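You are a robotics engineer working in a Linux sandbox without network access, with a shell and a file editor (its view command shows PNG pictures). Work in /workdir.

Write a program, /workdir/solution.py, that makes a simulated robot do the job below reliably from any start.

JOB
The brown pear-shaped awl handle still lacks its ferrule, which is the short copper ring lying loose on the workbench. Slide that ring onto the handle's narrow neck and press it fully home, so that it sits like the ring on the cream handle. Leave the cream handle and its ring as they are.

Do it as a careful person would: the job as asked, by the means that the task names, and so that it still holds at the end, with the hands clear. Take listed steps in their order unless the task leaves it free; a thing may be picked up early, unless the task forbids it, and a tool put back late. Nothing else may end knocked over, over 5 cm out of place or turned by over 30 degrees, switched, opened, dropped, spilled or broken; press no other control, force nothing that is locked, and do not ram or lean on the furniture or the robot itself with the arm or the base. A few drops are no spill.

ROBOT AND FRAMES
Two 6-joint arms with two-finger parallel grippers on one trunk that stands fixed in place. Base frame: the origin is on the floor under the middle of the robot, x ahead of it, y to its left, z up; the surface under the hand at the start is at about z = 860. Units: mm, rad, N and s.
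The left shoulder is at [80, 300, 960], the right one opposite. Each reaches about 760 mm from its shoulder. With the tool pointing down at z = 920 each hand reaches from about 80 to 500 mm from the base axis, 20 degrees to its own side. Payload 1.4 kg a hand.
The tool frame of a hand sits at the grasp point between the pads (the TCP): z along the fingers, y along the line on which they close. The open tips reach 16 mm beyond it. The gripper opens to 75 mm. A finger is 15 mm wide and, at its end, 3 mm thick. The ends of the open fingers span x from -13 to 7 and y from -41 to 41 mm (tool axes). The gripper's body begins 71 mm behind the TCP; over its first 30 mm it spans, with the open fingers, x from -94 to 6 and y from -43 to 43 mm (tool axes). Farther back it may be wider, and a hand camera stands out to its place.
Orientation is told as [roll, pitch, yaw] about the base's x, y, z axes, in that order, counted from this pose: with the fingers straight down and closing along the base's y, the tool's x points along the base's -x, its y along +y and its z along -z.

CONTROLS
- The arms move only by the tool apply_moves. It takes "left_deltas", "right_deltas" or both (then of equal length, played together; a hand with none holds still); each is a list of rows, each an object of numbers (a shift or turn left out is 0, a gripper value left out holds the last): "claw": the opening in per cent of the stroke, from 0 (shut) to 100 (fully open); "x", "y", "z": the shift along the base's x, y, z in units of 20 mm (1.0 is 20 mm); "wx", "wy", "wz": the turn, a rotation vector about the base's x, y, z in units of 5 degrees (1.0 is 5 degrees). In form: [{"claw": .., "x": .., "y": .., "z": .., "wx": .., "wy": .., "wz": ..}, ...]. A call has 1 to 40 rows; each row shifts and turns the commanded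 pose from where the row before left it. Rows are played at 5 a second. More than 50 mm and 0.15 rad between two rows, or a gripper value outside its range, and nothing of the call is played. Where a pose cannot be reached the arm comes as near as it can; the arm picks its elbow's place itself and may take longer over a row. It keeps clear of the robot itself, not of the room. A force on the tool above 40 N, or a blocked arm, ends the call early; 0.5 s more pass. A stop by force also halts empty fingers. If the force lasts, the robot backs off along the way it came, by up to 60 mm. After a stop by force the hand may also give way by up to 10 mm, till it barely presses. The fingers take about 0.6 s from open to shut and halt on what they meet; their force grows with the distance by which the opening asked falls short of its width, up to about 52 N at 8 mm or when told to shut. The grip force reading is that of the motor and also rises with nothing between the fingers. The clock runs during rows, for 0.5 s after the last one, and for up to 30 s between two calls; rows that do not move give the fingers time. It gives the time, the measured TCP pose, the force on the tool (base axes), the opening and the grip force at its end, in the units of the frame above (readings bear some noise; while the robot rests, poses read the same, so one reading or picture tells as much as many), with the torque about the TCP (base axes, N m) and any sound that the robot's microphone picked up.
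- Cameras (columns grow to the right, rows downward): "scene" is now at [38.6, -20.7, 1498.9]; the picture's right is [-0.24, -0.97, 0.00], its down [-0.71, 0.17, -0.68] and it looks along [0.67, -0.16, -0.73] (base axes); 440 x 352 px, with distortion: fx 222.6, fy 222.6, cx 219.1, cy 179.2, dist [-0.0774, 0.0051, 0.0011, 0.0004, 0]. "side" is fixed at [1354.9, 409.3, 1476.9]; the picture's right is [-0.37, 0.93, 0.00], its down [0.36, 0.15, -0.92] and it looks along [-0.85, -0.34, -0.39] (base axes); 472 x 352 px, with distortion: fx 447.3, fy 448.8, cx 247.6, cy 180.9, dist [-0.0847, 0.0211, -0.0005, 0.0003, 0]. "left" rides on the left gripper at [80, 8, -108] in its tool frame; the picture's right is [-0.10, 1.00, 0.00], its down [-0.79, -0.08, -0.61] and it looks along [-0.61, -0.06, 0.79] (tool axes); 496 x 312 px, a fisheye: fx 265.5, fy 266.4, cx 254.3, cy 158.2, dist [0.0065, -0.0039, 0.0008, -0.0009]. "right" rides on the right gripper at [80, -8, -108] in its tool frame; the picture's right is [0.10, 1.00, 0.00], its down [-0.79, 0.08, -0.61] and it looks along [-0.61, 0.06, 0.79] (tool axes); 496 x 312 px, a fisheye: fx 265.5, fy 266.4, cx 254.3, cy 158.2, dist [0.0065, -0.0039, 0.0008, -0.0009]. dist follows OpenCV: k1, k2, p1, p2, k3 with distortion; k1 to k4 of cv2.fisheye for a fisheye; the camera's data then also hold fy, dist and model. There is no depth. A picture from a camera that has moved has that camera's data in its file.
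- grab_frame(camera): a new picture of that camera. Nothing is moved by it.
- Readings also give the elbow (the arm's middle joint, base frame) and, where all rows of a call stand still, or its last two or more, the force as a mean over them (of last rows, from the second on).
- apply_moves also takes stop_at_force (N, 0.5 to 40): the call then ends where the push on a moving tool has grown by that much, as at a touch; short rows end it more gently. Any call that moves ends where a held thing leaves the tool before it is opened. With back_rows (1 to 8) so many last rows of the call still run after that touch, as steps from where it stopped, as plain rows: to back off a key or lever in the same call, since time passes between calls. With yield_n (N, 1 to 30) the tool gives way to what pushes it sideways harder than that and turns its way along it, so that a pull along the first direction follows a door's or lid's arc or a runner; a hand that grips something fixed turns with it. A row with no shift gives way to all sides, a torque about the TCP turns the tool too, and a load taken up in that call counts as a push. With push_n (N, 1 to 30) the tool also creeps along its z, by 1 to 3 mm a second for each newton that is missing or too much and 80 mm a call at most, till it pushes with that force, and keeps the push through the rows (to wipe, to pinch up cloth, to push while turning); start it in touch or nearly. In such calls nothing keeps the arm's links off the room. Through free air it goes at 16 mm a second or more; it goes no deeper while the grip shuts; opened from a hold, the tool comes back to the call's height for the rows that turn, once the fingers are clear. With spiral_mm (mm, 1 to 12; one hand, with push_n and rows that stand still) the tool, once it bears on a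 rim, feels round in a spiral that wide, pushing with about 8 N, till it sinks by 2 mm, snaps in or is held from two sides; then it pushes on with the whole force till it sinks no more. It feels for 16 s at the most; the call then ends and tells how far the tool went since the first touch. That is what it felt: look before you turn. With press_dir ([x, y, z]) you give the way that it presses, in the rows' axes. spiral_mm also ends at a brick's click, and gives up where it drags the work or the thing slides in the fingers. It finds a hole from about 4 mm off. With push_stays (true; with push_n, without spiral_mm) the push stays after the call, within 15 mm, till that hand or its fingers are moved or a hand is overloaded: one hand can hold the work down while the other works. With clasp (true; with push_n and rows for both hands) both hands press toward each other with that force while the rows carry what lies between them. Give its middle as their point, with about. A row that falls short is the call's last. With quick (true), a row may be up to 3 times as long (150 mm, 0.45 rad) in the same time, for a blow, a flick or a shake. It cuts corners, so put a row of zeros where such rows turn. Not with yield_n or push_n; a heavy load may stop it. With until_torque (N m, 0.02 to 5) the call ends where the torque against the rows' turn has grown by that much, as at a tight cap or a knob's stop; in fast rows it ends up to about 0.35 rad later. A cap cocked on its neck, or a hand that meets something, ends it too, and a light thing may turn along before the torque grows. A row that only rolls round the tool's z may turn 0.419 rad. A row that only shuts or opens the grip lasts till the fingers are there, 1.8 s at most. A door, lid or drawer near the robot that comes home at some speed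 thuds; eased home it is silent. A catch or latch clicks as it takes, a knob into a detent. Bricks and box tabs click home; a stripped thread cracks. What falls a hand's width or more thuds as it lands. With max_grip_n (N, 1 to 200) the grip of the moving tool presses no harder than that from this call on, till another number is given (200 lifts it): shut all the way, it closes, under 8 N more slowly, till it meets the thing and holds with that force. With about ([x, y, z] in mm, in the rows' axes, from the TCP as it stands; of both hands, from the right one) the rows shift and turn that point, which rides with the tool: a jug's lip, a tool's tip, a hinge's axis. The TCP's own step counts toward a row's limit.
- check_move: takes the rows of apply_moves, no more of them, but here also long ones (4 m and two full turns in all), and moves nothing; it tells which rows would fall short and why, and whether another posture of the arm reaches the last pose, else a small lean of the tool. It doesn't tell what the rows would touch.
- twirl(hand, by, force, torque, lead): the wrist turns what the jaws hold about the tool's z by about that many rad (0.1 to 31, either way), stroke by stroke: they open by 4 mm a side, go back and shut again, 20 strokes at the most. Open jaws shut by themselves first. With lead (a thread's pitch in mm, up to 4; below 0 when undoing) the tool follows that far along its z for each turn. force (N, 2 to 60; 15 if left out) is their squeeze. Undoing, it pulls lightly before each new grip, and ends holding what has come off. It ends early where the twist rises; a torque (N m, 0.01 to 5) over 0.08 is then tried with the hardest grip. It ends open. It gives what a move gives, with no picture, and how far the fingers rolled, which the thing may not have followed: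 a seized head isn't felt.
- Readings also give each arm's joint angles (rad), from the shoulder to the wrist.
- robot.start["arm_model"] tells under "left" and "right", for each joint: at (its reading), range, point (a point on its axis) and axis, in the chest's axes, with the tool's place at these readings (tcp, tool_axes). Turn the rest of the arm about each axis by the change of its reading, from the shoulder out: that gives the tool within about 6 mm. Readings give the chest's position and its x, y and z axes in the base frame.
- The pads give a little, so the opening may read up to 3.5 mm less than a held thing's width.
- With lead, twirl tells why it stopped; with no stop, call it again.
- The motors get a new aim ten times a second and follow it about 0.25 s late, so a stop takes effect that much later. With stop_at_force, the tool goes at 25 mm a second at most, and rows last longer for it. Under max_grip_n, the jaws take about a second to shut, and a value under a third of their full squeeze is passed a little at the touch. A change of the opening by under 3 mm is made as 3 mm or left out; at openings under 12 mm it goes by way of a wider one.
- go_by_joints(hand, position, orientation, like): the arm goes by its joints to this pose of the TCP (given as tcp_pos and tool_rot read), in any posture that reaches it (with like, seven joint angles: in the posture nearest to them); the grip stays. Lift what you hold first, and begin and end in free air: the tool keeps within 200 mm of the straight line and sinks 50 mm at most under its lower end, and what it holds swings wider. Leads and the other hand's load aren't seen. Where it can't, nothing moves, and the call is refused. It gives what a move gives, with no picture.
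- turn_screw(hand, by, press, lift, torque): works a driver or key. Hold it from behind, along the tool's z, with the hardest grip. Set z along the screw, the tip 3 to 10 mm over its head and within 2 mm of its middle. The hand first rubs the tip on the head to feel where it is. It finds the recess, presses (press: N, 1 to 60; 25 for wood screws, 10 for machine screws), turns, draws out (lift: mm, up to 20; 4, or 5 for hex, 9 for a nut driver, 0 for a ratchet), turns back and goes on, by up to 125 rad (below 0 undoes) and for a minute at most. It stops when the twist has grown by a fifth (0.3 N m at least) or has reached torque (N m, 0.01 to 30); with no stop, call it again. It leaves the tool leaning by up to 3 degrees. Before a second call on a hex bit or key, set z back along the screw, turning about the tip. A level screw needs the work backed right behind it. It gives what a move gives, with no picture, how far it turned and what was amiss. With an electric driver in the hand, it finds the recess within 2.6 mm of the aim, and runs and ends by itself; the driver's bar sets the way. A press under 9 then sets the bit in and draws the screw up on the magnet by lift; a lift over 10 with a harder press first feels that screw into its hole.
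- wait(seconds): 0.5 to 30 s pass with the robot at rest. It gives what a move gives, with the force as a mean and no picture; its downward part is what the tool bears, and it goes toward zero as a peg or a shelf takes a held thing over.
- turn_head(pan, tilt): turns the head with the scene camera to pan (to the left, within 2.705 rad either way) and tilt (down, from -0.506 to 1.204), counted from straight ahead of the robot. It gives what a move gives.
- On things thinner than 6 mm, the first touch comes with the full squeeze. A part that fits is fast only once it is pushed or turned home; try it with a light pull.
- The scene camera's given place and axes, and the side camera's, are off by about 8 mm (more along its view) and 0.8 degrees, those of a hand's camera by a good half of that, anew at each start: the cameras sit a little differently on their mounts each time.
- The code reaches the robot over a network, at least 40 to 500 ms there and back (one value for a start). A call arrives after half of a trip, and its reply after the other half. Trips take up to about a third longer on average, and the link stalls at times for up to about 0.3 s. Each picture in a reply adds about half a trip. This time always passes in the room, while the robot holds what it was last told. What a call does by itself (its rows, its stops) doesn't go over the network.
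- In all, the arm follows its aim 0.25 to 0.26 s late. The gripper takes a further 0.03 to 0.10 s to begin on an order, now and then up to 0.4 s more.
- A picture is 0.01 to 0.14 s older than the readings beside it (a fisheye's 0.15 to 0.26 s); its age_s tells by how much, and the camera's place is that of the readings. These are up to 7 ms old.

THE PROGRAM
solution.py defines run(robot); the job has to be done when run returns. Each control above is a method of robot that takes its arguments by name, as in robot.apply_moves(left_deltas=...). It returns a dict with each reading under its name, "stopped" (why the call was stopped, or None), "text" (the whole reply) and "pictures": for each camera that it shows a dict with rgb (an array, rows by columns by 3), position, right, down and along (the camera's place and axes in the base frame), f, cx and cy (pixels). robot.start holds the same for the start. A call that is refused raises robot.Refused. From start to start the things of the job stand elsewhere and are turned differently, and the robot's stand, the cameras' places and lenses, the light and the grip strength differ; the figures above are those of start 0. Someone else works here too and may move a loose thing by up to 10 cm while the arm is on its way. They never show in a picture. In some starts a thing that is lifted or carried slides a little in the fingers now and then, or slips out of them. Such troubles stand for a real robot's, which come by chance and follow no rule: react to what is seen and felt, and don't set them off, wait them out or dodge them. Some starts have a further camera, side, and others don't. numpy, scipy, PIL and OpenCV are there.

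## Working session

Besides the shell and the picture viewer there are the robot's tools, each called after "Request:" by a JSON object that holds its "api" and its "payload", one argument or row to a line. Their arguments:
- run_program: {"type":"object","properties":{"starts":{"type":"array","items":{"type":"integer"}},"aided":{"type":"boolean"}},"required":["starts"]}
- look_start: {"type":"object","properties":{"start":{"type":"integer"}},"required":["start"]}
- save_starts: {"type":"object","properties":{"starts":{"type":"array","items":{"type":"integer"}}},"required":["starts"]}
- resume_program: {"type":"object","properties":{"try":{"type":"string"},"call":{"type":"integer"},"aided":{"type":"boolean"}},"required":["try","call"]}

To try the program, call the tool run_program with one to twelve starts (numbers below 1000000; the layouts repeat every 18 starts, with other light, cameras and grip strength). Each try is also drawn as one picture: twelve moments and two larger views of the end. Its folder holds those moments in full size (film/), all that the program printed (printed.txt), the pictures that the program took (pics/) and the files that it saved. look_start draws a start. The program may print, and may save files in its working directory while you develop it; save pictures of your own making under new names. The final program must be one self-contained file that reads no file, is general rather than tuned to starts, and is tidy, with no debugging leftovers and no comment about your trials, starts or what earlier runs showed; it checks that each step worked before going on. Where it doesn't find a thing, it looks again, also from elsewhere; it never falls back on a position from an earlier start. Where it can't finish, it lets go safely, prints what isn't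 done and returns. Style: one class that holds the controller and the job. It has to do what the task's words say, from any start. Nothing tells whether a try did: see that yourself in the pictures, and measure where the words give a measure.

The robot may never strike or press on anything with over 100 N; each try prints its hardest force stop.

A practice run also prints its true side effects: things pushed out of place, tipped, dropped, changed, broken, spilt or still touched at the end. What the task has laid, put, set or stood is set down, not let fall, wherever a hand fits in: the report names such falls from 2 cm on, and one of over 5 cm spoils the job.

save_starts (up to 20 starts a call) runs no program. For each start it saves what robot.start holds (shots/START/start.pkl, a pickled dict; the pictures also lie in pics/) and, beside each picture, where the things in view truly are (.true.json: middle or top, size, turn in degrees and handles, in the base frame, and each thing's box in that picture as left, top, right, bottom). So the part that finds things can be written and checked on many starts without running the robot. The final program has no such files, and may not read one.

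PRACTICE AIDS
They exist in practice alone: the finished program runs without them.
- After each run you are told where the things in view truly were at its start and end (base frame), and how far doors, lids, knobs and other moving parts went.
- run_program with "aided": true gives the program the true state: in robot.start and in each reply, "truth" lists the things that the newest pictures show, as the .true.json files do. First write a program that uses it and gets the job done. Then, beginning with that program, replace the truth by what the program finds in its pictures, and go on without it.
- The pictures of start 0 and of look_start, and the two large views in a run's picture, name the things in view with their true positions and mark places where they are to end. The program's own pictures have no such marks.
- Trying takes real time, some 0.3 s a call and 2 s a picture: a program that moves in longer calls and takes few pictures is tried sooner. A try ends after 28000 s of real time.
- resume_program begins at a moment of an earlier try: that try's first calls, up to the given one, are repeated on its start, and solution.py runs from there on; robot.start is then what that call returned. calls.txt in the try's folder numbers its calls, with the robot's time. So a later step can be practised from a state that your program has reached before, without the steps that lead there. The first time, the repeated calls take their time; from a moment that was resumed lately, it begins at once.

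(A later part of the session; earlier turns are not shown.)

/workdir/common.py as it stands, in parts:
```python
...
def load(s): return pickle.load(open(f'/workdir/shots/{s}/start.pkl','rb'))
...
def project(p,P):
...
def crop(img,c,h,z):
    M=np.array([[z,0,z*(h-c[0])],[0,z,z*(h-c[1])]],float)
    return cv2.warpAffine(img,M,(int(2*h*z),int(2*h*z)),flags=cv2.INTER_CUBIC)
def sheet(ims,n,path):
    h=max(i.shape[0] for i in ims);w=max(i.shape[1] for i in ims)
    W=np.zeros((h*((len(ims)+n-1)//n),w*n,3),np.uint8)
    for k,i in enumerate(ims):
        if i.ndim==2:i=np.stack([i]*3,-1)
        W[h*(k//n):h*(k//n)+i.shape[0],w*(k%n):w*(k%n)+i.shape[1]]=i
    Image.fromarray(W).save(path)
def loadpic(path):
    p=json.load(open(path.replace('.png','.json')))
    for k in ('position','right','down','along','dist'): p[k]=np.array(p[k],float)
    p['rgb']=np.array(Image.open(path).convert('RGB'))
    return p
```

View /workdir/pics/crops.png

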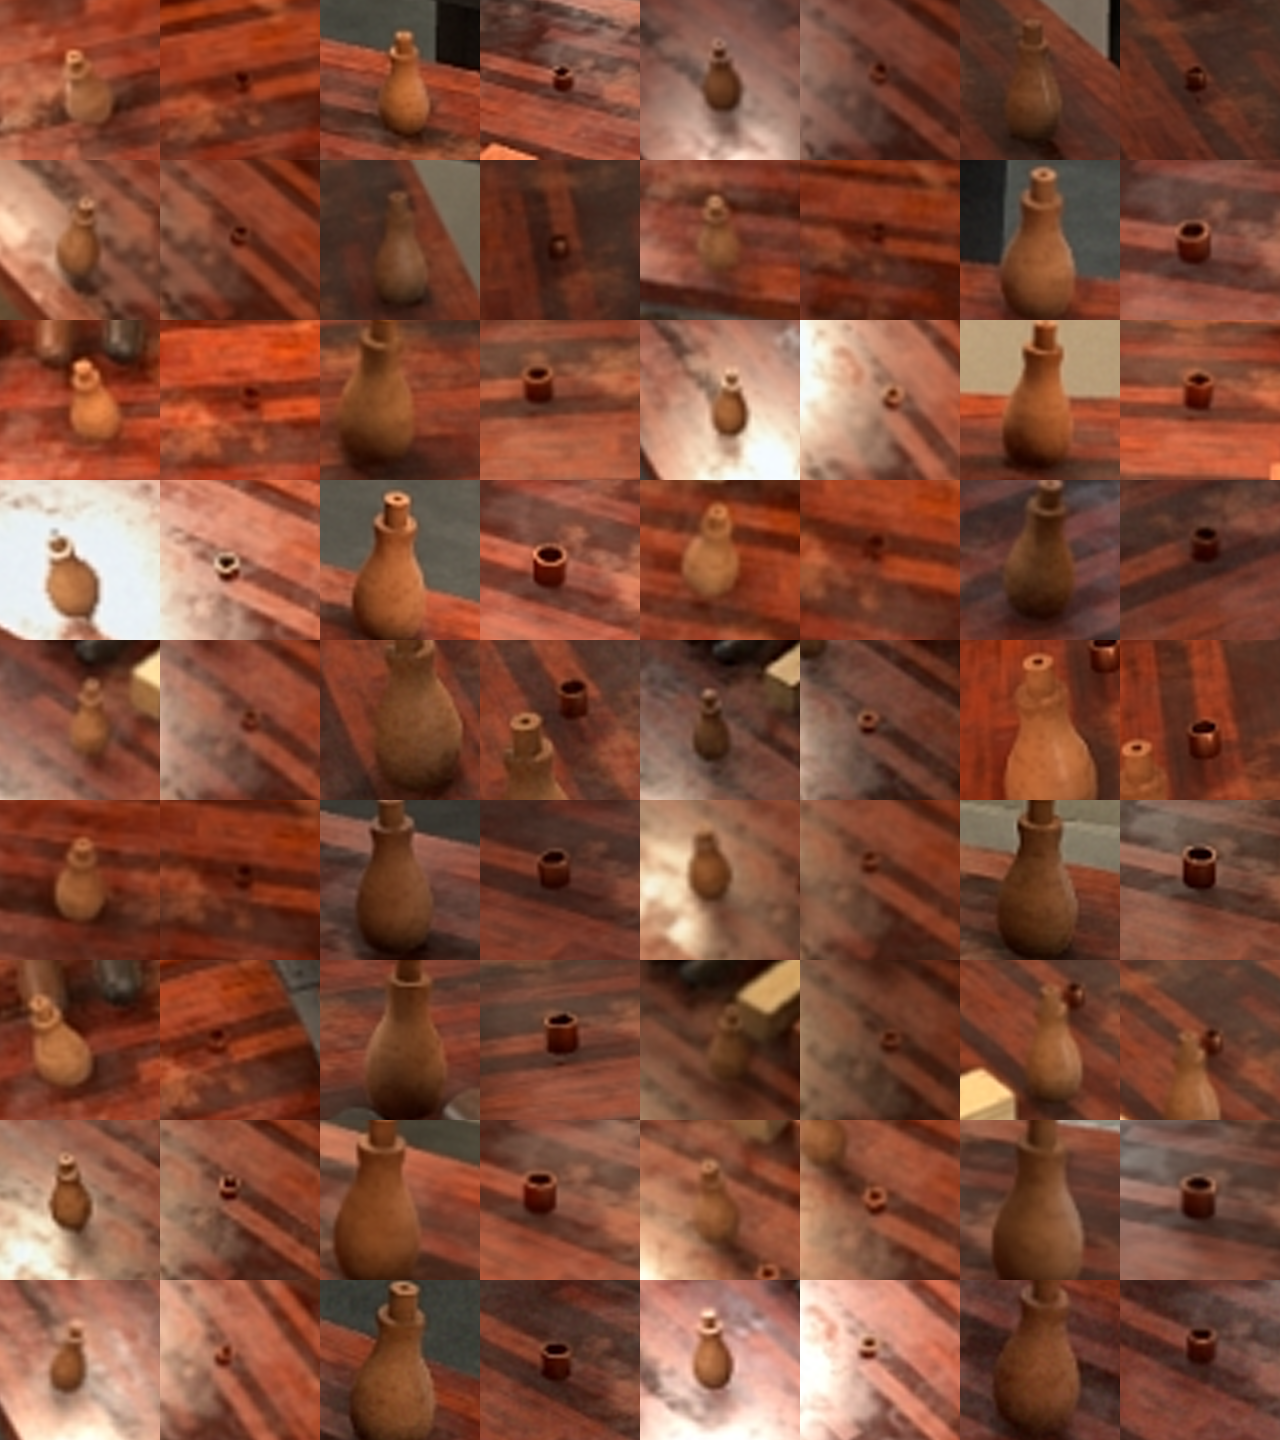

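```bash
cd /workdir; cat > kin.py <<'E'
from common import *
from scipy.spatial.transform import Rotation as Rot
from scipy.optimize import least_squares
st=load(0); AM=st['arm_model']; CH=np.array(st['chest position'])
def fk(h,q,pts=False):
    m=AM[h];R=np.eye(3);t=np.zeros(3);P=[]
    for i in range(7):
        a=np.array(m['axis'][i]);p=np.array(m['point'][i])
        P.append(R@p+t+CH)
        if np.linalg.norm(a)<.5: continue
        r=Rot.from_rotvec(a/np.linalg.norm(a)*(q[i]-m['at'][i])).as_matrix()
        t=t+R@(p-r@p);R=R@r
    out=R@np.array(m['tcp'])+t+CH, R@np.array(m['tool_axes']).T
    return out+(P,) if pts else out
R0=np.diag([-1.,1,-1])
def pose(az,tilt,above=False):
    R=Rot.from_euler('z',az).as_matrix()@Rot.from_euler('y',-tilt).as_matrix()@R0
    return R@np.diag([-1.,-1,1]) if above else R
def ik(h,p,R,q0=None):
    m=AM[h];idx=[0,1,3,4,5,6];rg=np.array(m['range'])[idx]
    q=np.array(m['at'] if q0 is None else q0,float)
    def f(x):
        q[idx]=x;a,b=fk(h,q)
        return np.r_[a-p,200*Rot.from_matrix(b@R.T).as_rotvec()]
    r=least_squares(f,np.clip(q[idx],rg[:,0]+1e-4,rg[:,1]-1e-4),bounds=(rg[:,0],rg[:,1]))
    q[idx]=r.x
    return q.copy(),np.linalg.norm(r.fun)
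if __name__=='__main__':
    print(np.round(np.array(AM['right']['tool_axes']),2))
    for z in(868,905,945):
      for tilt in(0,15,25,30,35,40,45,50,60,70,80):
        best=0;row=[]
        for r in range(400,780,10):
            q,e=ik('right',np.array([60+r,-300,z]),pose(0,np.radians(tilt)))
            if e<.5: best=r;row.append((r,np.round(q[[1,3,4]],2)))
        print(z,tilt,best,row[0] if row else None,row[-3] if len(row)>2 else None)
E
python3 kin.py
```

```text
[[-1.   -0.   -0.  ]
 [-0.    1.    0.01]
 [ 0.    0.01 -1.  ]]
868 0 460 (400, array([0.73, 1.27, 1.14])) (440, array([0.93, 0.91, 1.3 ]))
868 15 530 (400, array([0.48, 1.66, 0.74])) (510, array([0.97, 0.83, 1.08]))
868 25 570 (400, array([0.34, 1.89, 0.47])) (550, array([0.96, 0.88, 0.87]))
868 30 600 (400, array([0.28, 2.  , 0.33])) (580, array([1.03, 0.78, 0.81]))
868 35 620 (400, array([0.23, 2.11, 0.19])) (600, array([1.03, 0.81, 0.7 ]))
868 40 640 (400, array([0.19, 2.21, 0.05])) (620, array([1.04, 0.83, 0.58]))
868 45 660 (400, array([ 0.15,  2.31, -0.1 ])) (640, array([1.06, 0.84, 0.46]))
868 50 680 (400, array([ 0.13,  2.4 , -0.26])) (660, array([1.08, 0.83, 0.35]))
868 60 710 (400, array([ 0.13,  2.57, -0.6 ])) (690, array([1.11, 0.9 , 0.08]))
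868 70 740 (400, array([ 0.22,  2.7 , -1.  ])) (720, array([ 1.19,  0.88, -0.15]))
868 80 760 (400, array([ 0.42,  2.79, -1.46])) (740, array([ 1.28,  0.87, -0.4 ]))
905 0 450 (400, array([0.71, 1.16, 1.27])) (430, array([0.87, 0.87, 1.39]))
905 15 520 (400, array([0.44, 1.57, 0.87])) (500, array([0.92, 0.78, 1.18]))
905 25 560 (400, array([0.29, 1.8 , 0.61])) (540, array([0.9 , 0.84, 0.96]))
905 30 580 (400, array([0.23, 1.91, 0.48])) (560, array([0.89, 0.88, 0.85]))
905 35 610 (400, array([0.17, 2.02, 0.34])) (590, array([0.96, 0.79, 0.78]))
905 40 630 (400, array([0.11, 2.13, 0.2 ])) (610, array([0.97, 0.82, 0.66]))
905 45 650 (400, array([0.07, 2.23, 0.06])) (630, array([0.98, 0.84, 0.54]))
905 50 670 (400, array([ 0.03,  2.32, -0.09])) (650, array([1.  , 0.85, 0.42]))
905 60 710 (400, array([-0.  ,  2.5 , -0.41])) (690, array([1.08, 0.82, 0.2 ]))
905 70 740 (400, array([ 0.04,  2.66, -0.78])) (720, array([ 1.14,  0.83, -0.05]))
905 80 760 (400, array([ 0.18,  2.78, -1.21])) (740, array([ 1.21,  0.86, -0.32]))
945 0 420 (400, array([0.72, 0.99, 1.43])) (400, array([0.72, 0.99, 1.43]))
945 15 500 (400, array([0.42, 1.44, 1.02])) (480, array([0.82, 0.8 , 1.26]))
945 25 540 (400, array([0.26, 1.68, 0.76])) (520, array([0.8 , 0.87, 1.04]))
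945 30 570 (400, array([0.19, 1.8 , 0.63])) (550, array([0.86, 0.79, 0.98]))
945 35 590 (400, array([0.12, 1.91, 0.5 ])) (570, array([0.85, 0.83, 0.85]))
945 40 610 (400, array([0.06, 2.02, 0.37])) (590, array([0.85, 0.87, 0.72]))
945 45 640 (400, array([0.  , 2.12, 0.23])) (620, array([0.92, 0.78, 0.65]))
945 50 660 (400, array([-0.04,  2.22,  0.09])) (640, array([0.94, 0.81, 0.52]))
945 60 700 (400, array([-0.11,  2.41, -0.21])) (680, array([1.  , 0.81, 0.28]))
945 70 730 (400, array([-0.12,  2.58, -0.55])) (710, array([1.04, 0.86, 0.01]))
945 80 760 (400, array([-0.04,  2.73, -0.94])) (740, array([ 1.15,  0.8 , -0.21]))
```

```bash
cd /workdir; cat > solution.py <<'E'
import numpy as np, time, pickle
from scipy.spatial.transform import Rotation as Rot
R0=np.diag([-1.,1,-1])
BASE={'left':np.array([60.,300]),'right':np.array([60.,-300])}
def pose(az,tilt):
    return Rot.from_euler('z',az).as_matrix()@Rot.from_euler('y',-tilt).as_matrix()@R0
def run(robot):
    s=robot.start
    T={t['name']:np.array(t['centre']) for t in (s['truth'] if isinstance(s['truth'],list) else s['truth']['things'])}
    print(type(s['truth']), [a for a in dir(robot) if not a.startswith('_')])
    cmd={h:[np.array(s[h+'_tcp_pos']),Rot.from_euler('xyz',s[h+'_tool_rot']).as_matrix()@R0] for h in BASE}
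    def go(h,p,R,claw=None,**kw):
        p0,Ra=cmd[h];w=Rot.from_matrix(R@Ra.T).as_rotvec();d=p-p0
        n=int(max(1,np.ceil(np.linalg.norm(d)/25),np.ceil(np.linalg.norm(w)/.1)))
        row=dict(zip(('x','y','z','wx','wy','wz'),[float(v) for v in np.r_[d/20,w/np.radians(5)]/n]))
        if claw is not None: row['claw']=claw
        t0=time.time()
        r=robot.apply_moves(**{h+'_deltas':[row]*n},**kw)
        cmd[h]=[p,R]
        Rm=Rot.from_euler('xyz',r[h+'_tool_rot']).as_matrix()@R0
        print(h,'t',r['t'],'cmd',np.round(p,1),'err',np.round(r[h+'_tcp_pos']-p,1),np.round(np.degrees(Rot.from_matrix(Rm@R.T).as_rotvec()),1),'F',r[h+'_wrist_force'],r['stopped'],list(r['pictures']),round(time.time()-t0,2))
        return r
    r=go('right',cmd['right'][0]+[0,0,100],cmd['right'][1]);print(r['text']);print(list(r))
    r=go('left',cmd['left'][0]+[0,0,100],cmd['left'][1])
    for k in range(3): r=go('right',*cmd['right'])
    for k in range(6): r=go('right',cmd['right'][0]+[1,0,0],cmd['right'][1])
    print(robot.check_move(right_deltas=[{'x':20}]))
    ring=T['copper ferrule'];hd=T['walnut awl handle']
    az=np.arctan2(*(ring[:2]-BASE['right'])[::-1]);u=np.array([np.cos(az),np.sin(az),0])
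    R=pose(az,np.radians(15))
    go('right',ring+[0,0,120]-u*60,R)
    g=robot.grab_frame(camera='right');print(list(g),g.get('text'))
    R=pose(az,np.radians(35))
    go('right',ring+[0,0,60]-u*20,R);robot.grab_frame(camera='right')
    go('right',ring+[0,0,25]+u*10,R);robot.grab_frame(camera='right')
    az=np.arctan2(*(hd[:2]-BASE['left'])[::-1]);u=np.array([np.cos(az),np.sin(az),0])
    R=pose(az,np.radians(45))
    go('left',hd+[0,0,100]-u*60,R);robot.grab_frame(camera='left')
    go('left',hd+[0,0,50]+u*0,R);robot.grab_frame(camera='left')
    R=pose(az,np.radians(55))
    go('left',hd+[0,0,35]+u*0,R);robot.grab_frame(camera='left')
    go('left',hd+[0,0,70]+u*50,R);robot.grab_frame(camera='left')
    robot.grab_frame(camera='side')
E
```

```text
(no output)
```

Request:
{"api": "run_program", "payload": {
  "starts": [0],
  "aided": true
}}

```text
start 0: the program ran to its end; ended at 27 s after 27 calls; force stops 0; side effects: none; picture: runs/002_start0/film.png
truly, at the start (base frame, mm): walnut awl handle middle [479.0, 62.0, 900.0], turned 128.0 degrees; copper ferrule middle [530.0, -150.0, 867.0], turned -90.0 degrees; sliding caliper middle [714.0, -330.0, 863.0], turned 90.0 degrees; caliper slider middle [706.0, -391.0, 864.0], slid to -0.0 (shut 0.0, open 120.0); speed dial middle [682.0, 444.0, 967.0], turned to 0.0 degrees (shut 0.0, open 270.0); lathe switch middle [687.0, 492.0, 965.0], turned to -16.0 degrees (shut -16.0, open 16.0); pencil middle [750.0, -180.0, 864.0], turned -5.0 degrees; half-inch copper pipe middle [765.0, -345.0, 868.0], turned -89.0 degrees; cherry blank middle [755.0, -105.0, 880.0], turned -3.0 degrees; steel awl shaft middle [819.0, -320.0, 862.0], turned 0.0 degrees; spindle gouge middle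 [861.0, 187.0, 877.0], turned -1.0 degrees; maple blank middle [750.0, -30.0, 880.0], turned 2.0 degrees
truly, at the end (base frame, mm): walnut awl handle middle [479.0, 62.0, 900.0], turned 128.0 degrees; copper ferrule middle [530.0, -150.0, 867.0], turned -90.0 degrees; pencil middle [750.0, -180.0, 864.0], turned -5.0 degrees; cherry blank middle [755.0, -105.0, 880.0], turned -3.0 degrees; maple blank middle [750.0, -30.0, 880.0], turned 2.0 degrees; sliding caliper middle [714.0, -330.0, 863.0], turned 90.0 degrees; caliper slider middle [706.0, -391.0, 864.0], slid to -0.0 (shut 0.0, open 120.0); half-inch copper pipe middle [765.0, -345.0, 868.0], turned -89.0 degrees; steel awl shaft middle [819.0, -320.0, 862.0], turned 0.0 degrees; parting tool middle [861.0, 119.0, 877.0], turned 1.0 degrees; spindle gouge middle [861.0, 187.0, 877.0], turned -1.0 degrees; round-nose scraper middle [861.0, 51.0, 877.0], turned -2.0 degrees; steel awl shaft middle [870.0, -320.0, 862.0], turned -175.0 degrees; maple awl handle middle [910.0, -110.0, 900.0], turned -90.0 degrees; copper ferrule middle [910.0, -110.0, 933.0], turned -90.0 degrees; roughing gouge middle [861.0, 255.0, 877.0], turned 2.0 degrees
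truly, parts that move: caliper slider slides from 0 (shut) to 120 (open) mm: -0 at the start, -0 to -0 on the way, -0 at the end; speed dial turns from 0 (shut) to 270 (open) degrees: 0 at the start, 0 to 0 on the way, 0 at the end; lathe switch turns from -16 (shut) to 16 (open) degrees: -16 at the start, -16 to -16 on the way, -16 at the end
no clear posture reaches the last pose from here)', 'truth': [{'name': 'walnut awl handle', 'centre': [479.0, 62.0, 900.0], 'size': [39.0, 39.0, 80.0], 'yaw': 128.0, 'tilt': 0, 'foot_top_z': [860.0, 940.0]}, {'name': 'copper ferrule', 'centre': [530.0, -150.0, 867.0], 'size': [17.0, 16.0, 14.0], 'yaw': -90.0, 'tilt': 0, 'foot_top_z': [860.0, 874.0]}, {'name': 'speed dial', 'centre': [682.0, 444.0, 967.0], 'handles': [[679.0, 444.0, 967.0]], 'moves': 'turns', 'axis': [1.0, 0.0, 0.0], 'pivot': [695.0, 444.0, 967.0], 'now': 0.0, 'shut_open': [0.0, 270.0]}, {'name': 'sliding caliper', 'centre': [714.0, -330.0, 863.0], 'size': [200.0, 68.0, 5.0], 'yaw': 90.0, 'tilt': 0, 'foot_top_z': [860.0, 865.0]}, {'name': 'caliper slider', 'centre': [706.0, -391.0, 864.0], 'handles': [[714.0, -374.0, 870.0]], 'moves': 'slides', 'axis': [0.0, 1.0, 0.0], 'now': -0.0, 'shut_open': [0.0, 120.0]}, {'name': 'lathe switch', 'centre': [687.0, 492.0, 965.0], 'handles': [[676.0, 492.0, 962.0]], 'moves': 'turns', 'axis': [0.0, 1.0, 0.0], 'pivot': [694.0, 492.0, 967.0], 'now': -16.0, 'shut_open': [-16.0, 16.0]}, {'name': 'half-inch copper pipe', 'centre': [765.0, -345.0, 868.0], 'size': [260.0, 17.0, 16.0], 'yaw': -89.0, 'tilt': 0, 'foot_top_z': [860.0, 876.0]}, {'name': 'pencil', 'centre': [750.0, -180.0, 864.0], 'size': [172.0, 8.0, 8.0], 'yaw': -5.0, 'tilt': 0, 'foot_top_z': [860.0, 868.0]}, {'name': 'cherry blank', 'centre': [755.0, -105.0, 880.0], 'size':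 [174.0, 40.0, 40.0], 'yaw': -3.0, 'tilt': 0, 'foot_top_z': [860.0, 900.0]}, {'name': 'steel awl shaft', 'centre': [819.0, -320.0, 862.0], 'size': [4.0, 4.0, 100.0], 'yaw': 0.0, 'tilt': 90, 'foot_top_z': [859.0, 864.0]}], 'pictures': {}}
right t 14.2 cmd [ 472.8 -168.2  987. ] err [-0.9 -2.6  1.6] [ 0.4  0.1 -0.3] F [-9.2, -3.3, -5.1] None [] 1.63
['stopped', 'text', 'taken', 'truth', 'pictures'] taken
right t 16.2 cmd [ 510.9 -156.1  927. ] err [ 0.8 -1.5 -3.9] [-0.2  0.6 -0.2] F [9.0, 1.9, 1.0] None [] 1.17
right t 17.7 cmd [ 539.5 -147.   892. ] err [-3.5 -3.5  2.6] [-0.1  0.4 -0.2] F [-8.4, -1.9, 0.2] None [] 1.02
left t 20.9 cmd [ 426.8   91.6 1000. ] err [-0.   1.6 -1.1] [-0.3  0.7  0.3] F [6.0, -2.4, 2.3] None [] 2.22
left t 22.8 cmd [479.  62. 950.] err [-2.6  3.3 -0.3] [-0.2  0.6  0.3] F [-4.6, 2.1, -1.1] None [] 1.11
left t 24.5 cmd [479.  62. 935.] err [ 0.4  0.5 -5.4] [0.2 1.1 0.1] F [5.4, -2.3, 0.4] None [] 1.17
left t 26.2 cmd [522.5  37.3 970. ] err [-1.7  2.3  0.7] [-0.5 -0.2  0.1] F [-5.2, 3.7, -0.9] None [] 1.07
```

```bash
cd /workdir; ls -R runs/002_start0 | head -60; cut -c1-420 runs/002_start0/printed.txt | head -48; cut -c1-200 runs/002_start0/calls.txt | head -5; python3 -c "
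from common import *
ims=[cv2.resize(loadpic(f)['rgb'],None,fx=1.3,fy=1.3,interpolation=cv2.INTER_CUBIC) for f in sorted(glob.glob('runs/002_start0/pics/*.png')) if '000_' not in f]
sheet(ims,2,'pics/a.png')"
```

```text
runs/002_start0:
calls.txt
film
film.png
pics
printed.txt
solution.py

runs/002_start0/film:
00_0s.png
01_0s.png
02_5s.png
03_5s.png
04_11s.png
05_11s.png
06_16s.png
07_16s.png
08_23s.png
09_23s.png
10_27s.png
11_27s.png

runs/002_start0/pics:
000_left.json
000_left.png
000_right.json
000_right.png
000_scene.json
000_scene.png
000_side.json
000_side.png
016_right.json
016_right.png
019_right.json
019_right.png
021_right.json
021_right.png
023_left.json
023_left.png
026_left.json
026_left.png
028_left.json
028_left.png
030_left.json
030_left.png
031_side.json
031_side.png
<class 'list'> ['Refused', 'start']
right t 1.5 cmd [ 397.4 -300.7  985.6] err [ 0.8 -0.5 -4.7] [-0.   0.7 -0.1] F [-5.3, -0.4, -3.0] None [] 1.17
t: 1.5
left_tcp_pos: [398.0, 299.5, 886.6]
left_tool_rot: [0.007, -0.004, -0.011]
left_wrist_force: [-0.3, -0.6, 0.6]
left_moment: [0.0, -0.02, 0.01]
left_grip_width: 75.0
left_finger_force: 0.0
left_joint angles: [0.005, 0.464, 0.0, 1.623, 1.051, 1.578, -0.005]
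left_elbow: [198.1, 299.0, 1196.0]
right_tcp_pos: [398.2, -301.2, 980.9]
right_tool_rot: [0.007, 0.009, 0.002]
right_wrist_force: [-5.3, -0.4, -3.0]
right_moment: [0.01, -0.05, -0.01]
right_grip_width: 75.0
right_finger_force: 0.0
right_joint angles: [-0.005, 0.442, 0.0, 1.281, 1.426, 1.564, -0.009]
right_elbow: [193.0, -301.1, 1199.0]
right joints allow a turn about the tool's z of: [2.094, -2.094]
chest position: [-0.0, 0.1, 959.8]
chest axes: [[1.0, 0.0, 0.0], [0.0, 1.0, 0.0], [0.0, 0.0, 1.0]]
head pan, tilt: [-0.239, 0.817]
['stopped', 'text', 't', 'left_tcp_pos', 'left_tool_rot', 'left_wrist_force', 'left_moment', 'left_grip_width', 'left_finger_force', 'left_joint angles', 'left_elbow', 'right_tcp_pos', 'right_tool_rot', 'right_wrist_force', 'right_moment', 'right_grip_width', 'right_finger_force', 'right_joint angles', 'right_elbow', "right joints allow a turn about the tool's z of", 'chest position', 'chest axes', 'head pan, tilt', 
left t 3.1 cmd [398.  299.7 986.6] err [ 0.   0.2 -2.9] [ 0.   0.5 -0. ] F [-3.3, -0.4, -3.6] None [] 1.18
right t 4.2 cmd [ 397.4 -300.7  985.6] err [ 1.1  0.  -4.4] [-0.   0.6  0.1] F [-1.7, 0.4, -1.5] None [] 0.83
right t 5.2 cmd [ 397.4 -300.7  985.6] err [ 1.1  0.  -4.4] [-0.   0.6  0.1] F [-1.0, 0.3, -2.2] None [] 0.7
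right t 6.2 cmd [ 397.4 -300.7  985.6] err [ 1.1  0.  -4.3] [-0.   0.6  0.1] F [-2.6, 0.2, -1.7] None [] 1.41
right t 7.2 cmd [ 398.4 -300.7  985.6] err [ 0.4  0.1 -3.6] [-0.   0.5 -0. ] F [-2.2, -1.1, -3.4] None [] 0.74
right t 8.1 cmd [ 399.4 -300.7  985.6] err [ 0.1  0.1 -1.9] [-0.   0.2  0.1] F [2.4, -0.6, 0.0] None [] 0.66
right t 9.1 cmd [ 400.4 -300.7  985.6] err [-0.6  0.2 -1.5] [-0.   0.2  0.1] F [-3.2, -0.3, -2.3] None [] 0.66
right t 10.1 cmd [ 401.4 -300.7  985.6] err [-0.6 -0.4 -0.6] [ 0.  -0.1 -0.1] F [-4.3, -0.3, -2.7] None [] 0.63
right t 11.0 cmd [ 402.4 -300.7  985.6] err [-0.5 -0.2 -0.1] [ 0.  -0.2 -0. ] F [-4.6, -0.4, -2.3] None [] 0.71
right t 12.0 cmd [ 403.4 -300.7  985.6] err [-0.7 -0.4  0. ] [ 0.  -0.3 -0.1] F [-4.7, -0.1, -2.4] None [] 1.42
{'stopped': None, 'text': 'right hand would fall short: row 1 (row 1: joint 4 at its end (1 is at the shoulder); short by 363.0 mm and 0.0 rad; no clear posture reaches the last pose from here)', 'right hand would fall short': 'row 1 (row 1: joint 4 at its end (1 is at the shoulder); short by 363.0 mm and 0.0 rad; no clear posture reaches the last pose from here)', 'truth': [{'name': 'walnut awl handle', 'centre': [4
right t 14.2 cmd [ 472.8 -168.2  987. ] err [-0.9 -2.6  1.6] [ 0.4  0.1 -0.3] F [-9.2, -3.3, -5.1] None [] 1.63
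['stopped', 'text', 'taken', 'truth', 'pictures'] taken
right t 16.2 cmd [ 510.9 -156.1  927. ] err [ 0.8 -1.5 -3.9] [-0.2  0.6 -0.2] F [9.0, 1.9, 1.0] None [] 1.17
right t 17.7 cmd [ 539.5 -147.   892. ] err [-3.5 -3.5  2.6] [-0.1  0.4 -0.2] F [-8.4, -1.9, 0.2] None [] 1.02
left t 20.9 cmd [ 426.8   91.6 1000. ] err [-0.   1.6 -1.1] [-0.3  0.7  0.3] F [6.0, -2.4, 2.3] None [] 2.22
left t 22.8 cmd [479.  62. 950.] err [-2.6  3.3 -0.3] [-0.2  0.6  0.3] F [-4.6, 2.1, -1.1] None [] 1.11
left t 24.5 cmd [479.  62. 935.] err [ 0.4  0.5 -5.4] [0.2 1.1 0.1] F [5.4, -2.3, 0.4] None [] 1.17
left t 26.2 cmd [522.5  37.3 970. ] err [-1.7  2.3  0.7] [-0.5 -0.2  0.1] F [-5.2, 3.7, -0.9] None [] 1.07
1 1.5 s apply_moves
2 3.1 s apply_moves
3 4.2 s apply_moves
4 5.2 s apply_moves
5 6.2 s apply_moves
```

View /workdir/pics/a.png

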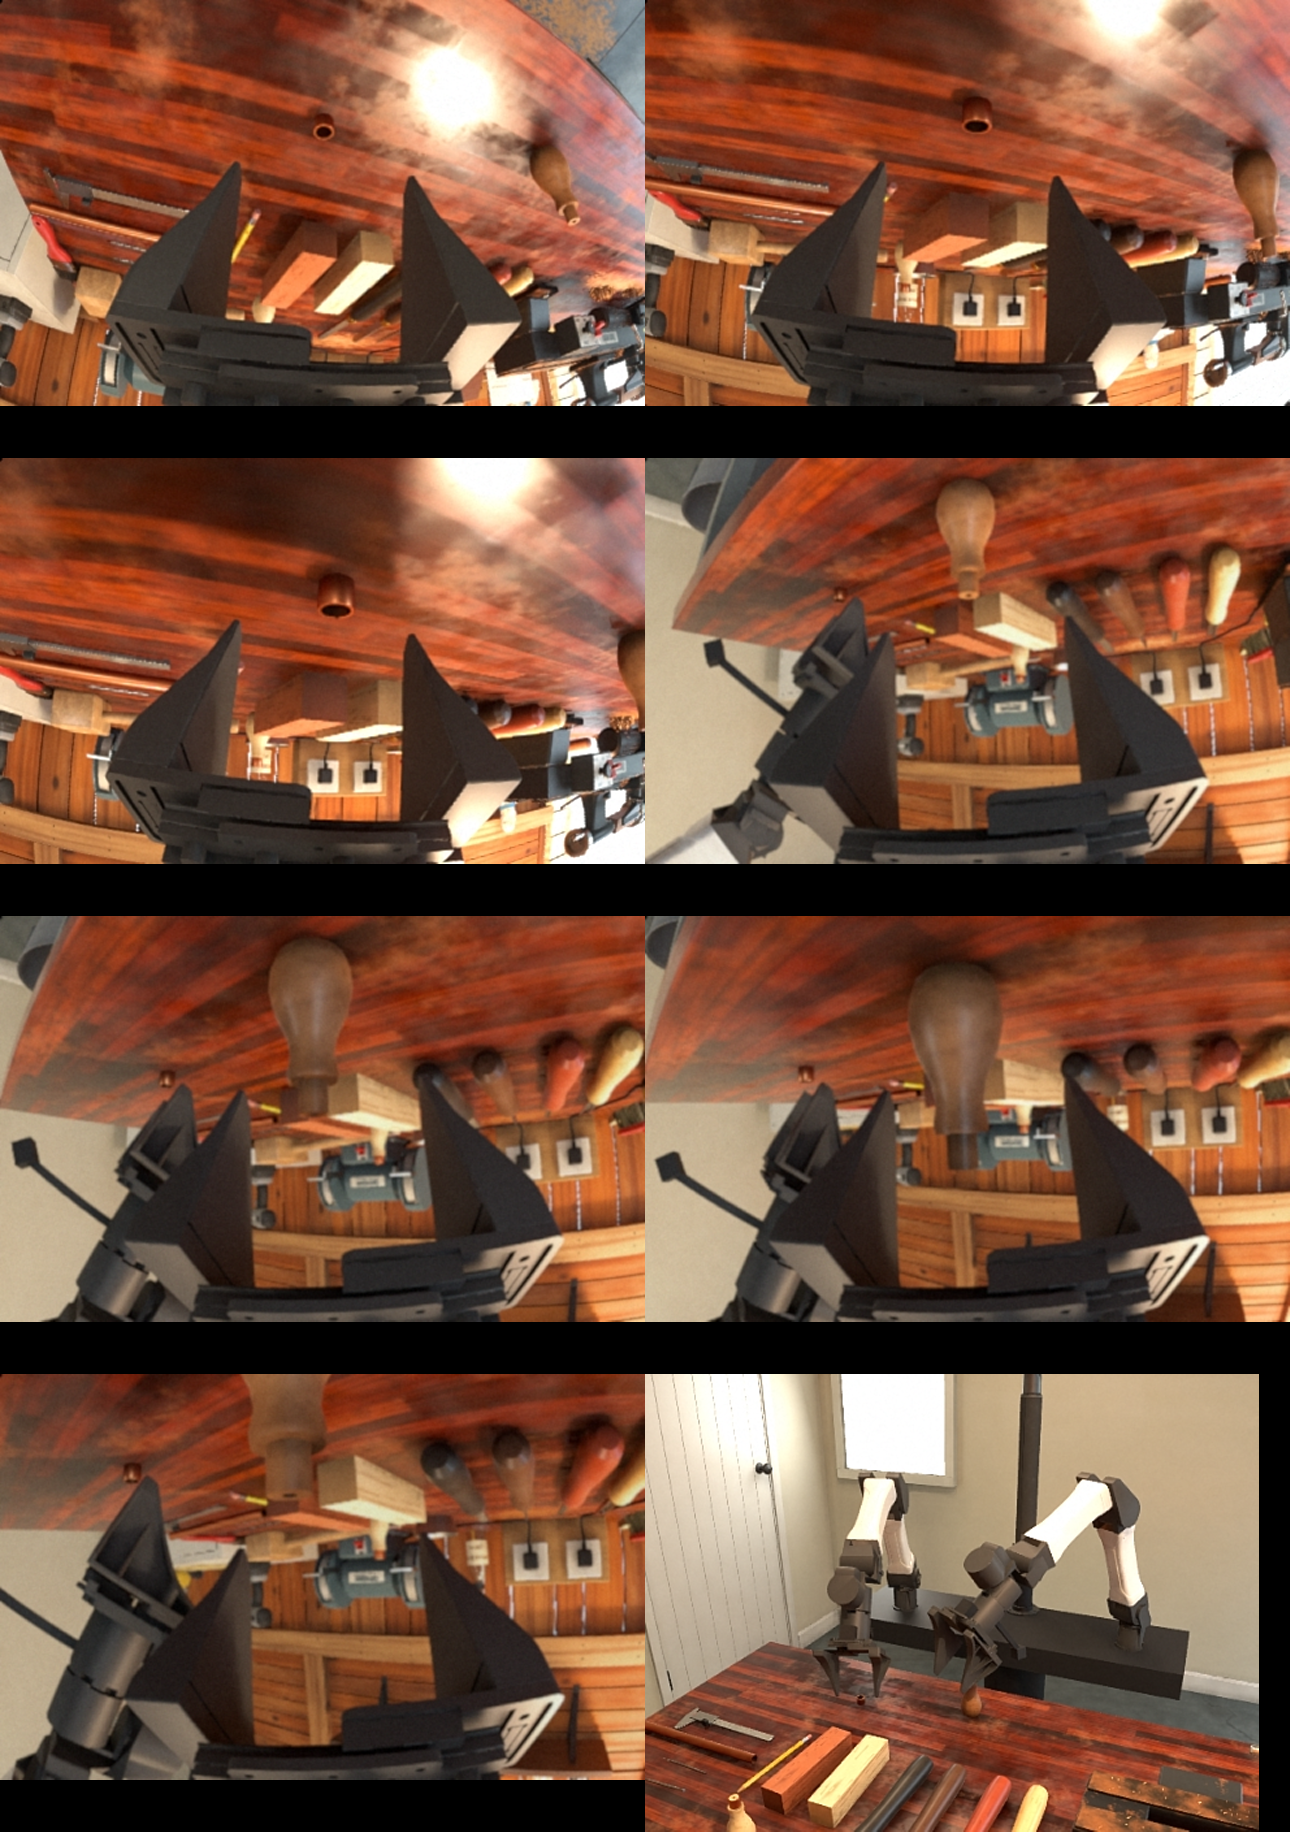

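```bash
cd /workdir; python3 -c "
from common import *
d='runs/002_start0/pics/'
ims=[]
for f,c,h in(('028_left',(238,117),90),('030_left',(222,60),60),('023_left',(248,65),55),('021_right',(258,106),25),('016_right',(249,97),18),('019_right',(255,88),20)):
    p=loadpic(d+f+'.png');ims.append(crop(p['rgb'],c,h,220/h)[::-1,::-1])
    print(f,project(p,[[479,62,860],[479,62,940],[530,-150,867]]).round(1).tolist())
sheet(ims,3,'pics/a.png')"
```

```text
028_left [[240.0, 27.1], [250.7, 175.3], [123.4, 110.4]]
030_left [[223.2, -89.4], [231.2, 69.0], [100.9, 64.7]]
023_left [[245.8, 11.8], [250.7, 91.7], [149.7, 95.7]]
021_right [[498.4, 139.8], [510.6, 230.0], [259.6, 98.7]]
016_right [[424.2, 123.3], [448.1, 176.3], [253.2, 94.4]]
019_right [[474.1, 122.7], [488.2, 203.1], [258.0, 82.3]]
```

View /workdir/pics/a.png

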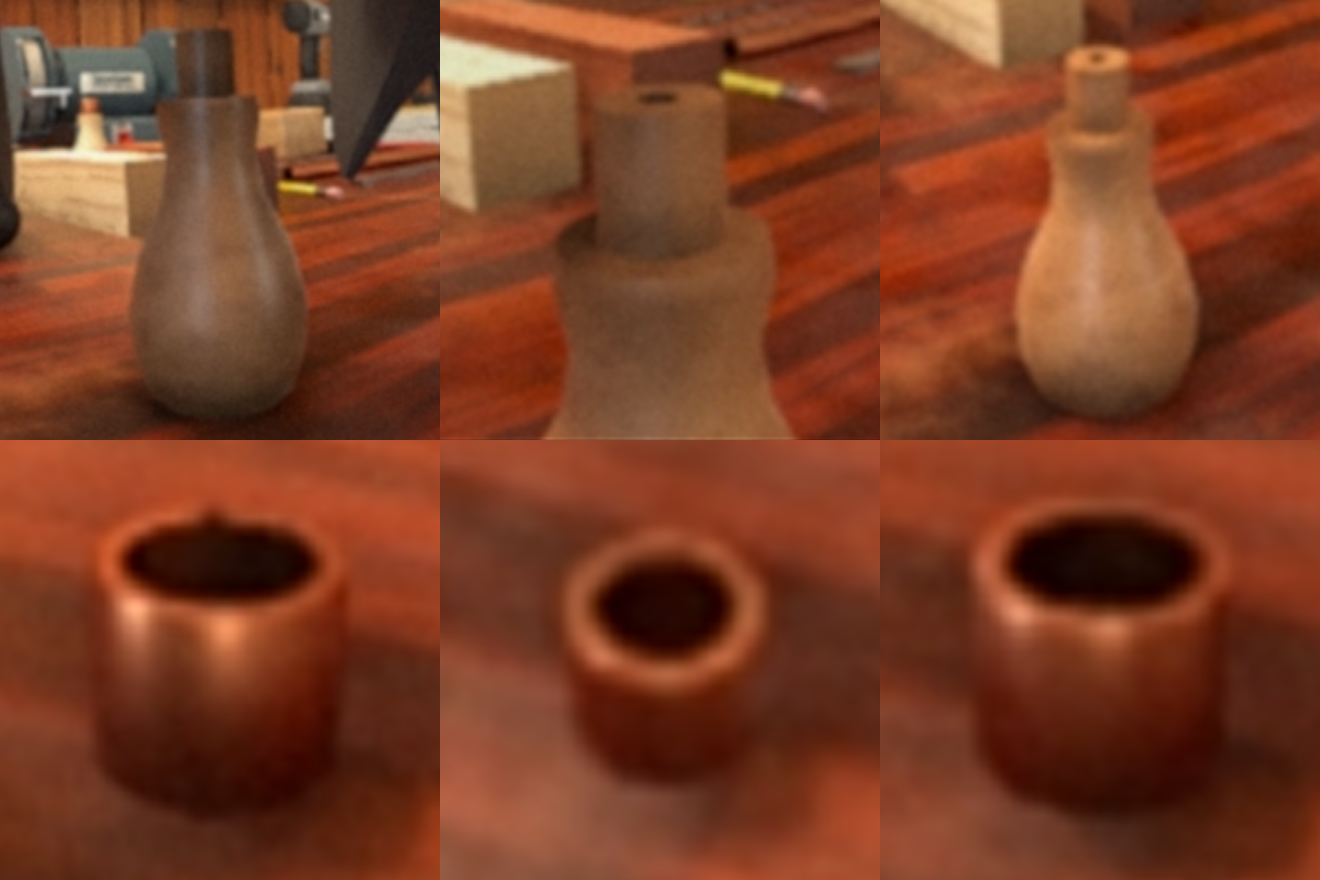

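```bash
cd /workdir; cat > probe_head.py <<'E'
import numpy as np, time, pickle
from scipy.spatial.transform import Rotation as Rot
R0=np.diag([-1.,1,-1])
BASE={'left':np.array([60.,300]),'right':np.array([60.,-300])}
def pose(az,tilt):
    return Rot.from_euler('z',az).as_matrix()@Rot.from_euler('y',-np.radians(tilt)).as_matrix()@R0
def aim(h,p):
    az=np.arctan2(*(p[:2]-BASE[h])[::-1]);return az,np.array([np.cos(az),np.sin(az),0]),np.array([-np.sin(az),np.cos(az),0])
class P:
    def __init__(s,robot):
        s.robot=robot;s.r=st=robot.start;s.log=[]
        s.T={t['name']:np.array(t['centre']) for t in st.get('truth',[])[::-1]}
        s.cmd={h:[np.array(st[h+'_tcp_pos']),Rot.from_euler('xyz',st[h+'_tool_rot']).as_matrix()@R0] for h in BASE}
    def meas(s,h): return np.array(s.r[h+'_tcp_pos']),Rot.from_euler('xyz',s.r[h+'_tool_rot']).as_matrix()@R0
    def go(s,h,p,R=None,claw=None,n=None,still=0,tag='',**kw):
        p0,Ra=s.cmd[h];R=Ra if R is None else R;w=Rot.from_matrix(R@Ra.T).as_rotvec();d=p-p0
        n=n or int(max(1,np.ceil(np.linalg.norm(d)/25),np.ceil(np.linalg.norm(w)/.1)))
        row=dict(zip(('x','y','z','wx','wy','wz'),[float(v) for v in np.r_[d/20,w/np.radians(5)]/n]))
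        if claw is not None: row['claw']=claw
        m0=s.meas(h)[0]
        r=s.r=s.robot.apply_moves(**{h+'_deltas':[row]*n+[{'x':0}]*still},**kw)
        s.cmd[h]=[p,R];pm,Rm=s.meas(h)
        s.log.append((h,p,R,{k:v for k,v in r.items() if k not in('text','truth','pictures')}))
        print(tag,h,'t',r['t'],'d',np.round(d,1),'moved',np.round(pm-m0,1),'err',np.round(pm-p,1),np.round(np.degrees(Rot.from_matrix(Rm@R.T).as_rotvec()),1),'F',r[h+'_wrist_force'],r[h+'_grip_width'],r['stopped'] or '')
        return r
    def by(s,h,d,**kw): return s.go(h,s.cmd[h][0]+d,**kw)
    def pic(s,c):
        g=s.robot.grab_frame(camera=c);s.truth=g.get('truth');return g['pictures'][c]
    def save(s): pickle.dump(s.log,open('log.pkl','wb'))
E
cat probe_head.py > solution.py; cat >> solution.py <<'E'
def run(robot):
    s=P(robot)
    s.by('right',[0,0,100]);s.by('left',[0,0,100])
    p=np.array([520.,-60,990]);az,u,t=aim('right',p);z=np.array([0,0,1.])
    s.go('right',p,pose(az,30))
    for k in range(5): s.by('right',z*.01*(-1)**k,tag='tiny')
    for k in range(5): s.by('right',z*.2*(-1)**k,tag='0.2')
    for d in (u,-u,t,-t,-z,z):
        for k in range(6): s.by('right',d*.5,tag='half')
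    for d in (-z,z,u,-u):
        for k in range(2): s.by('right',d*5,n=10,tag='slow5')
    for d in (-z,z,u,-u):
        for k in range(2): s.by('right',d*5,n=1,tag='fast5')
    for d in (-z,z): s.by('right',d*10,n=2,still=6,tag='still')
    s.save()
    # look at the right fingers from the side
    p=np.array([500.,-60,1000]);s.go('right',p,pose(0,35),claw=20)
    q=p+[0,40,20]
    s.go('left',q+[0,100,0],pose(-np.pi/2,50))
    s.go('left',q+[0,10,10],pose(-np.pi/2,50));s.pic('left');s.pic('right')
    s.go('left',q+[0,100,0],pose(-np.pi/2,50))
    s.go('right',p,claw=0,still=3);s.pic('right')
    s.go('right',p,claw=50,still=3);s.pic('right')
E
```

```text
(no output)
```

Request:
{"api": "run_program", "payload": {
  "starts": [0]
}}

```text
start 0: the program ran to its end; ended at 100 s after 77 calls; force stops 0; side effects: none; picture: runs/003_start0/film.png
truly, at the start (base frame, mm): walnut awl handle middle [479.0, 62.0, 900.0], turned 128.0 degrees; copper ferrule middle [530.0, -150.0, 867.0], turned -90.0 degrees; sliding caliper middle [714.0, -330.0, 863.0], turned 90.0 degrees; caliper slider middle [706.0, -391.0, 864.0], slid to -0.0 (shut 0.0, open 120.0); speed dial middle [682.0, 444.0, 967.0], turned to 0.0 degrees (shut 0.0, open 270.0); lathe switch middle [687.0, 492.0, 965.0], turned to -16.0 degrees (shut -16.0, open 16.0); pencil middle [750.0, -180.0, 864.0], turned -5.0 degrees; half-inch copper pipe middle [765.0, -345.0, 868.0], turned -89.0 degrees; cherry blank middle [755.0, -105.0, 880.0], turned -3.0 degrees; steel awl shaft middle [819.0, -320.0, 862.0], turned 0.0 degrees; spindle gouge middle [861.0, 187.0, 877.0], turned -1.0 degrees; maple blank middle [750.0, -30.0, 880.0], turned 2.0 degrees
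truly, at the end (base frame, mm): walnut awl handle middle [479.0, 62.0, 900.0], turned 128.0 degrees; copper ferrule middle [530.0, -150.0, 867.0], turned -90.0 degrees; maple blank middle [750.0, -30.0, 880.0], turned 2.0 degrees; cherry blank middle [755.0, -105.0, 880.0], turned -3.0 degrees; pencil middle [750.0, -180.0, 864.0], turned -5.0 degrees; spindle gouge middle [861.0, 187.0, 877.0], turned -1.0 degrees; sliding caliper middle [714.0, -330.0, 863.0], turned 90.0 degrees; parting tool middle [861.0, 119.0, 877.0], turned 1.0 degrees; round-nose scraper middle [861.0, 51.0, 877.0], turned -2.0 degrees; half-inch copper pipe middle [765.0, -345.0, 868.0], turned -89.0 degrees; caliper slider middle [706.0, -391.0, 864.0], slid to -0.0 (shut 0.0, open 120.0); copper ferrule middle [910.0, -110.0, 933.0], turned -90.0 degrees; maple awl handle middle [910.0, -110.0, 900.0], turned -90.0 degrees; steel awl shaft middle [819.0, -320.0, 862.0], turned 0.0 degrees; roughing gouge middle [861.0, 255.0, 877.0], turned 2.0 degrees; lathe switch middle [687.0, 492.0, 965.0], turned to -16.0 degrees (shut -16.0, open 16.0)
truly, parts that move: caliper slider slides from 0 (shut) to 120 (open) mm: -0 at the start, -0 to -0 on the way, -0 at the end; speed dial turns from 0 (shut) to 270 (open) degrees: 0 at the start, 0 to 0 on the way, 0 at the end; lathe switch turns from -16 (shut) to 16 (open) degrees: -16 at the start, -16 to -16 on the way, -16 at the end
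0.1  8. ] err [-0.9  0.3 -3.5] [ 0.2  0.3 -0.1] F [-3.4, -2.1, -2.2] 75.0 
slow5 right t 64.3 d [4.4 2.3 0. ] moved [3.6 1.6 7.4] err [-1.7 -0.4  3.9] [ 0.6 -0.5 -0. ] F [-7.3, -3.8, -4.5] 75.0 
slow5 right t 67.1 d [4.4 2.3 0. ] moved [4.7 2.8 0.3] err [-1.5  0.1  4.2] [ 0.7 -0.6 -0. ] F [-7.6, -2.6, -4.7] 75.0 
slow5 right t 69.8 d [-4.4 -2.3  0. ] moved [ -4.1  -2.2 -11.3] err [-1.1  0.2 -7.1] [-0.1  0.9 -0.1] F [6.5, 3.8, 1.6] 75.0 
slow5 right t 72.6 d [-4.4 -2.3  0. ] moved [-3.8 -1.8  0.5] err [-0.5  0.7 -6.6] [-0.1  0.8 -0.1] F [8.5, 3.5, 2.6] 75.0 
fast5 right t 73.7 d [ 0.  0. -5.] moved [-1.2  0.  -4.7] err [-1.7  0.7 -6.3] [-0.1  0.7 -0. ] F [10.8, 5.7, 2.7] 75.0 
fast5 right t 74.6 d [ 0.  0. -5.] moved [ 0.5 -0.2 -4.6] err [-1.2  0.5 -5.9] [-0.1  0.7 -0.1] F [5.8, 2.7, 3.1] 75.0 
fast5 right t 75.6 d [0. 0. 5.] moved [-0.5  0.1  4.5] err [-1.7  0.6 -6.4] [-0.1  0.7 -0. ] F [-2.5, -1.5, -2.2] 75.0 
fast5 right t 76.6 d [0. 0. 5.] moved [ 0.8 -0.1  7.6] err [-0.9  0.5 -3.8] [ 0.3  0.2 -0.1] F [-3.8, -2.4, -2.7] 75.0 
fast5 right t 77.6 d [4.4 2.3 0. ] moved [ 4.4  1.8 10. ] err [-0.9 -0.   6.2] [ 0.8 -0.8 -0. ] F [-3.5, -1.5, -0.8] 75.0 
fast5 right t 78.6 d [4.4 2.3 0. ] moved [ 2.9  2.3 -4.4] err [-2.5 -0.   1.8] [ 0.4 -0.3 -0. ] F [-7.6, -3.5, -3.5] 75.0 
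fast5 right t 79.5 d [-4.4 -2.3  0. ] moved [-2.2 -1.8 -9.2] err [-0.2  0.5 -7.4] [-0.1  0.8 -0.1] F [7.4, 2.9, 2.9] 75.0 
fast5 right t 80.5 d [-4.4 -2.3  0. ] moved [-5.3 -2.   0.4] err [-1.1  0.8 -7. ] [-0.1  0.8 -0. ] F [12.4, 5.8, 4.3] 75.0 
still right t 82.8 d [  0.   0. -10.] moved [ 0.5 -0.8 -8.8] err [-0.6  0.  -5.8] [-0.1  0.7 -0.1] F [5.7, 2.5, 2.4] 75.0 
still right t 85.2 d [ 0.  0. 10.] moved [ 0.3  0.4 13.6] err [-0.3  0.4 -2.2] [ 0.3  0.  -0.1] F [-1.4, -0.1, -0.7] 75.0 
 right t 86.9 d [-20.    0.    9.8] moved [-19.1  -1.2   4.1] err [ 0.6 -0.8 -7.9] [-0.4  1.  -0. ] F [-3.1, -2.1, -3.1] 14.5 
 left t 91.3 d [ 102.  -219.7   33.4] moved [ 101.3 -216.8   38.8] err [0.6 3.4 4.4] [ 0.3 -0.4  0.8] F [-12.7, 1.6, -5.4] 75.0 
 left t 92.9 d [  0. -90.  10.] moved [  3.3 -92.   12.9] err [3.9 1.4 7.3] [-1.  -1.2  0.1] F [-5.7, 3.5, -2.3] 75.0 
 left t 95.1 d [  0.  90. -10.] moved [ -3.5  91.8 -18.2] err [ 0.4  3.2 -0.9] [0.7 0.9 0.7] F [5.8, -1.3, 3.8] 75.0 
 right t 96.9 d [0. 0. 0.] moved [0.2 0.7 1.3] err [ 0.8  0.4 -5.8] [-0.2  0.6  0.2] F [4.9, 2.2, 1.0] 0.0 
 right t 99.5 d [0. 0. 0.] moved [ 0.5 -0.7 -0.2] err [ 1.3 -0.3 -6. ] [-0.2  0.7  0. ] F [-0.9, -0.2, -0.8] 37.9
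```

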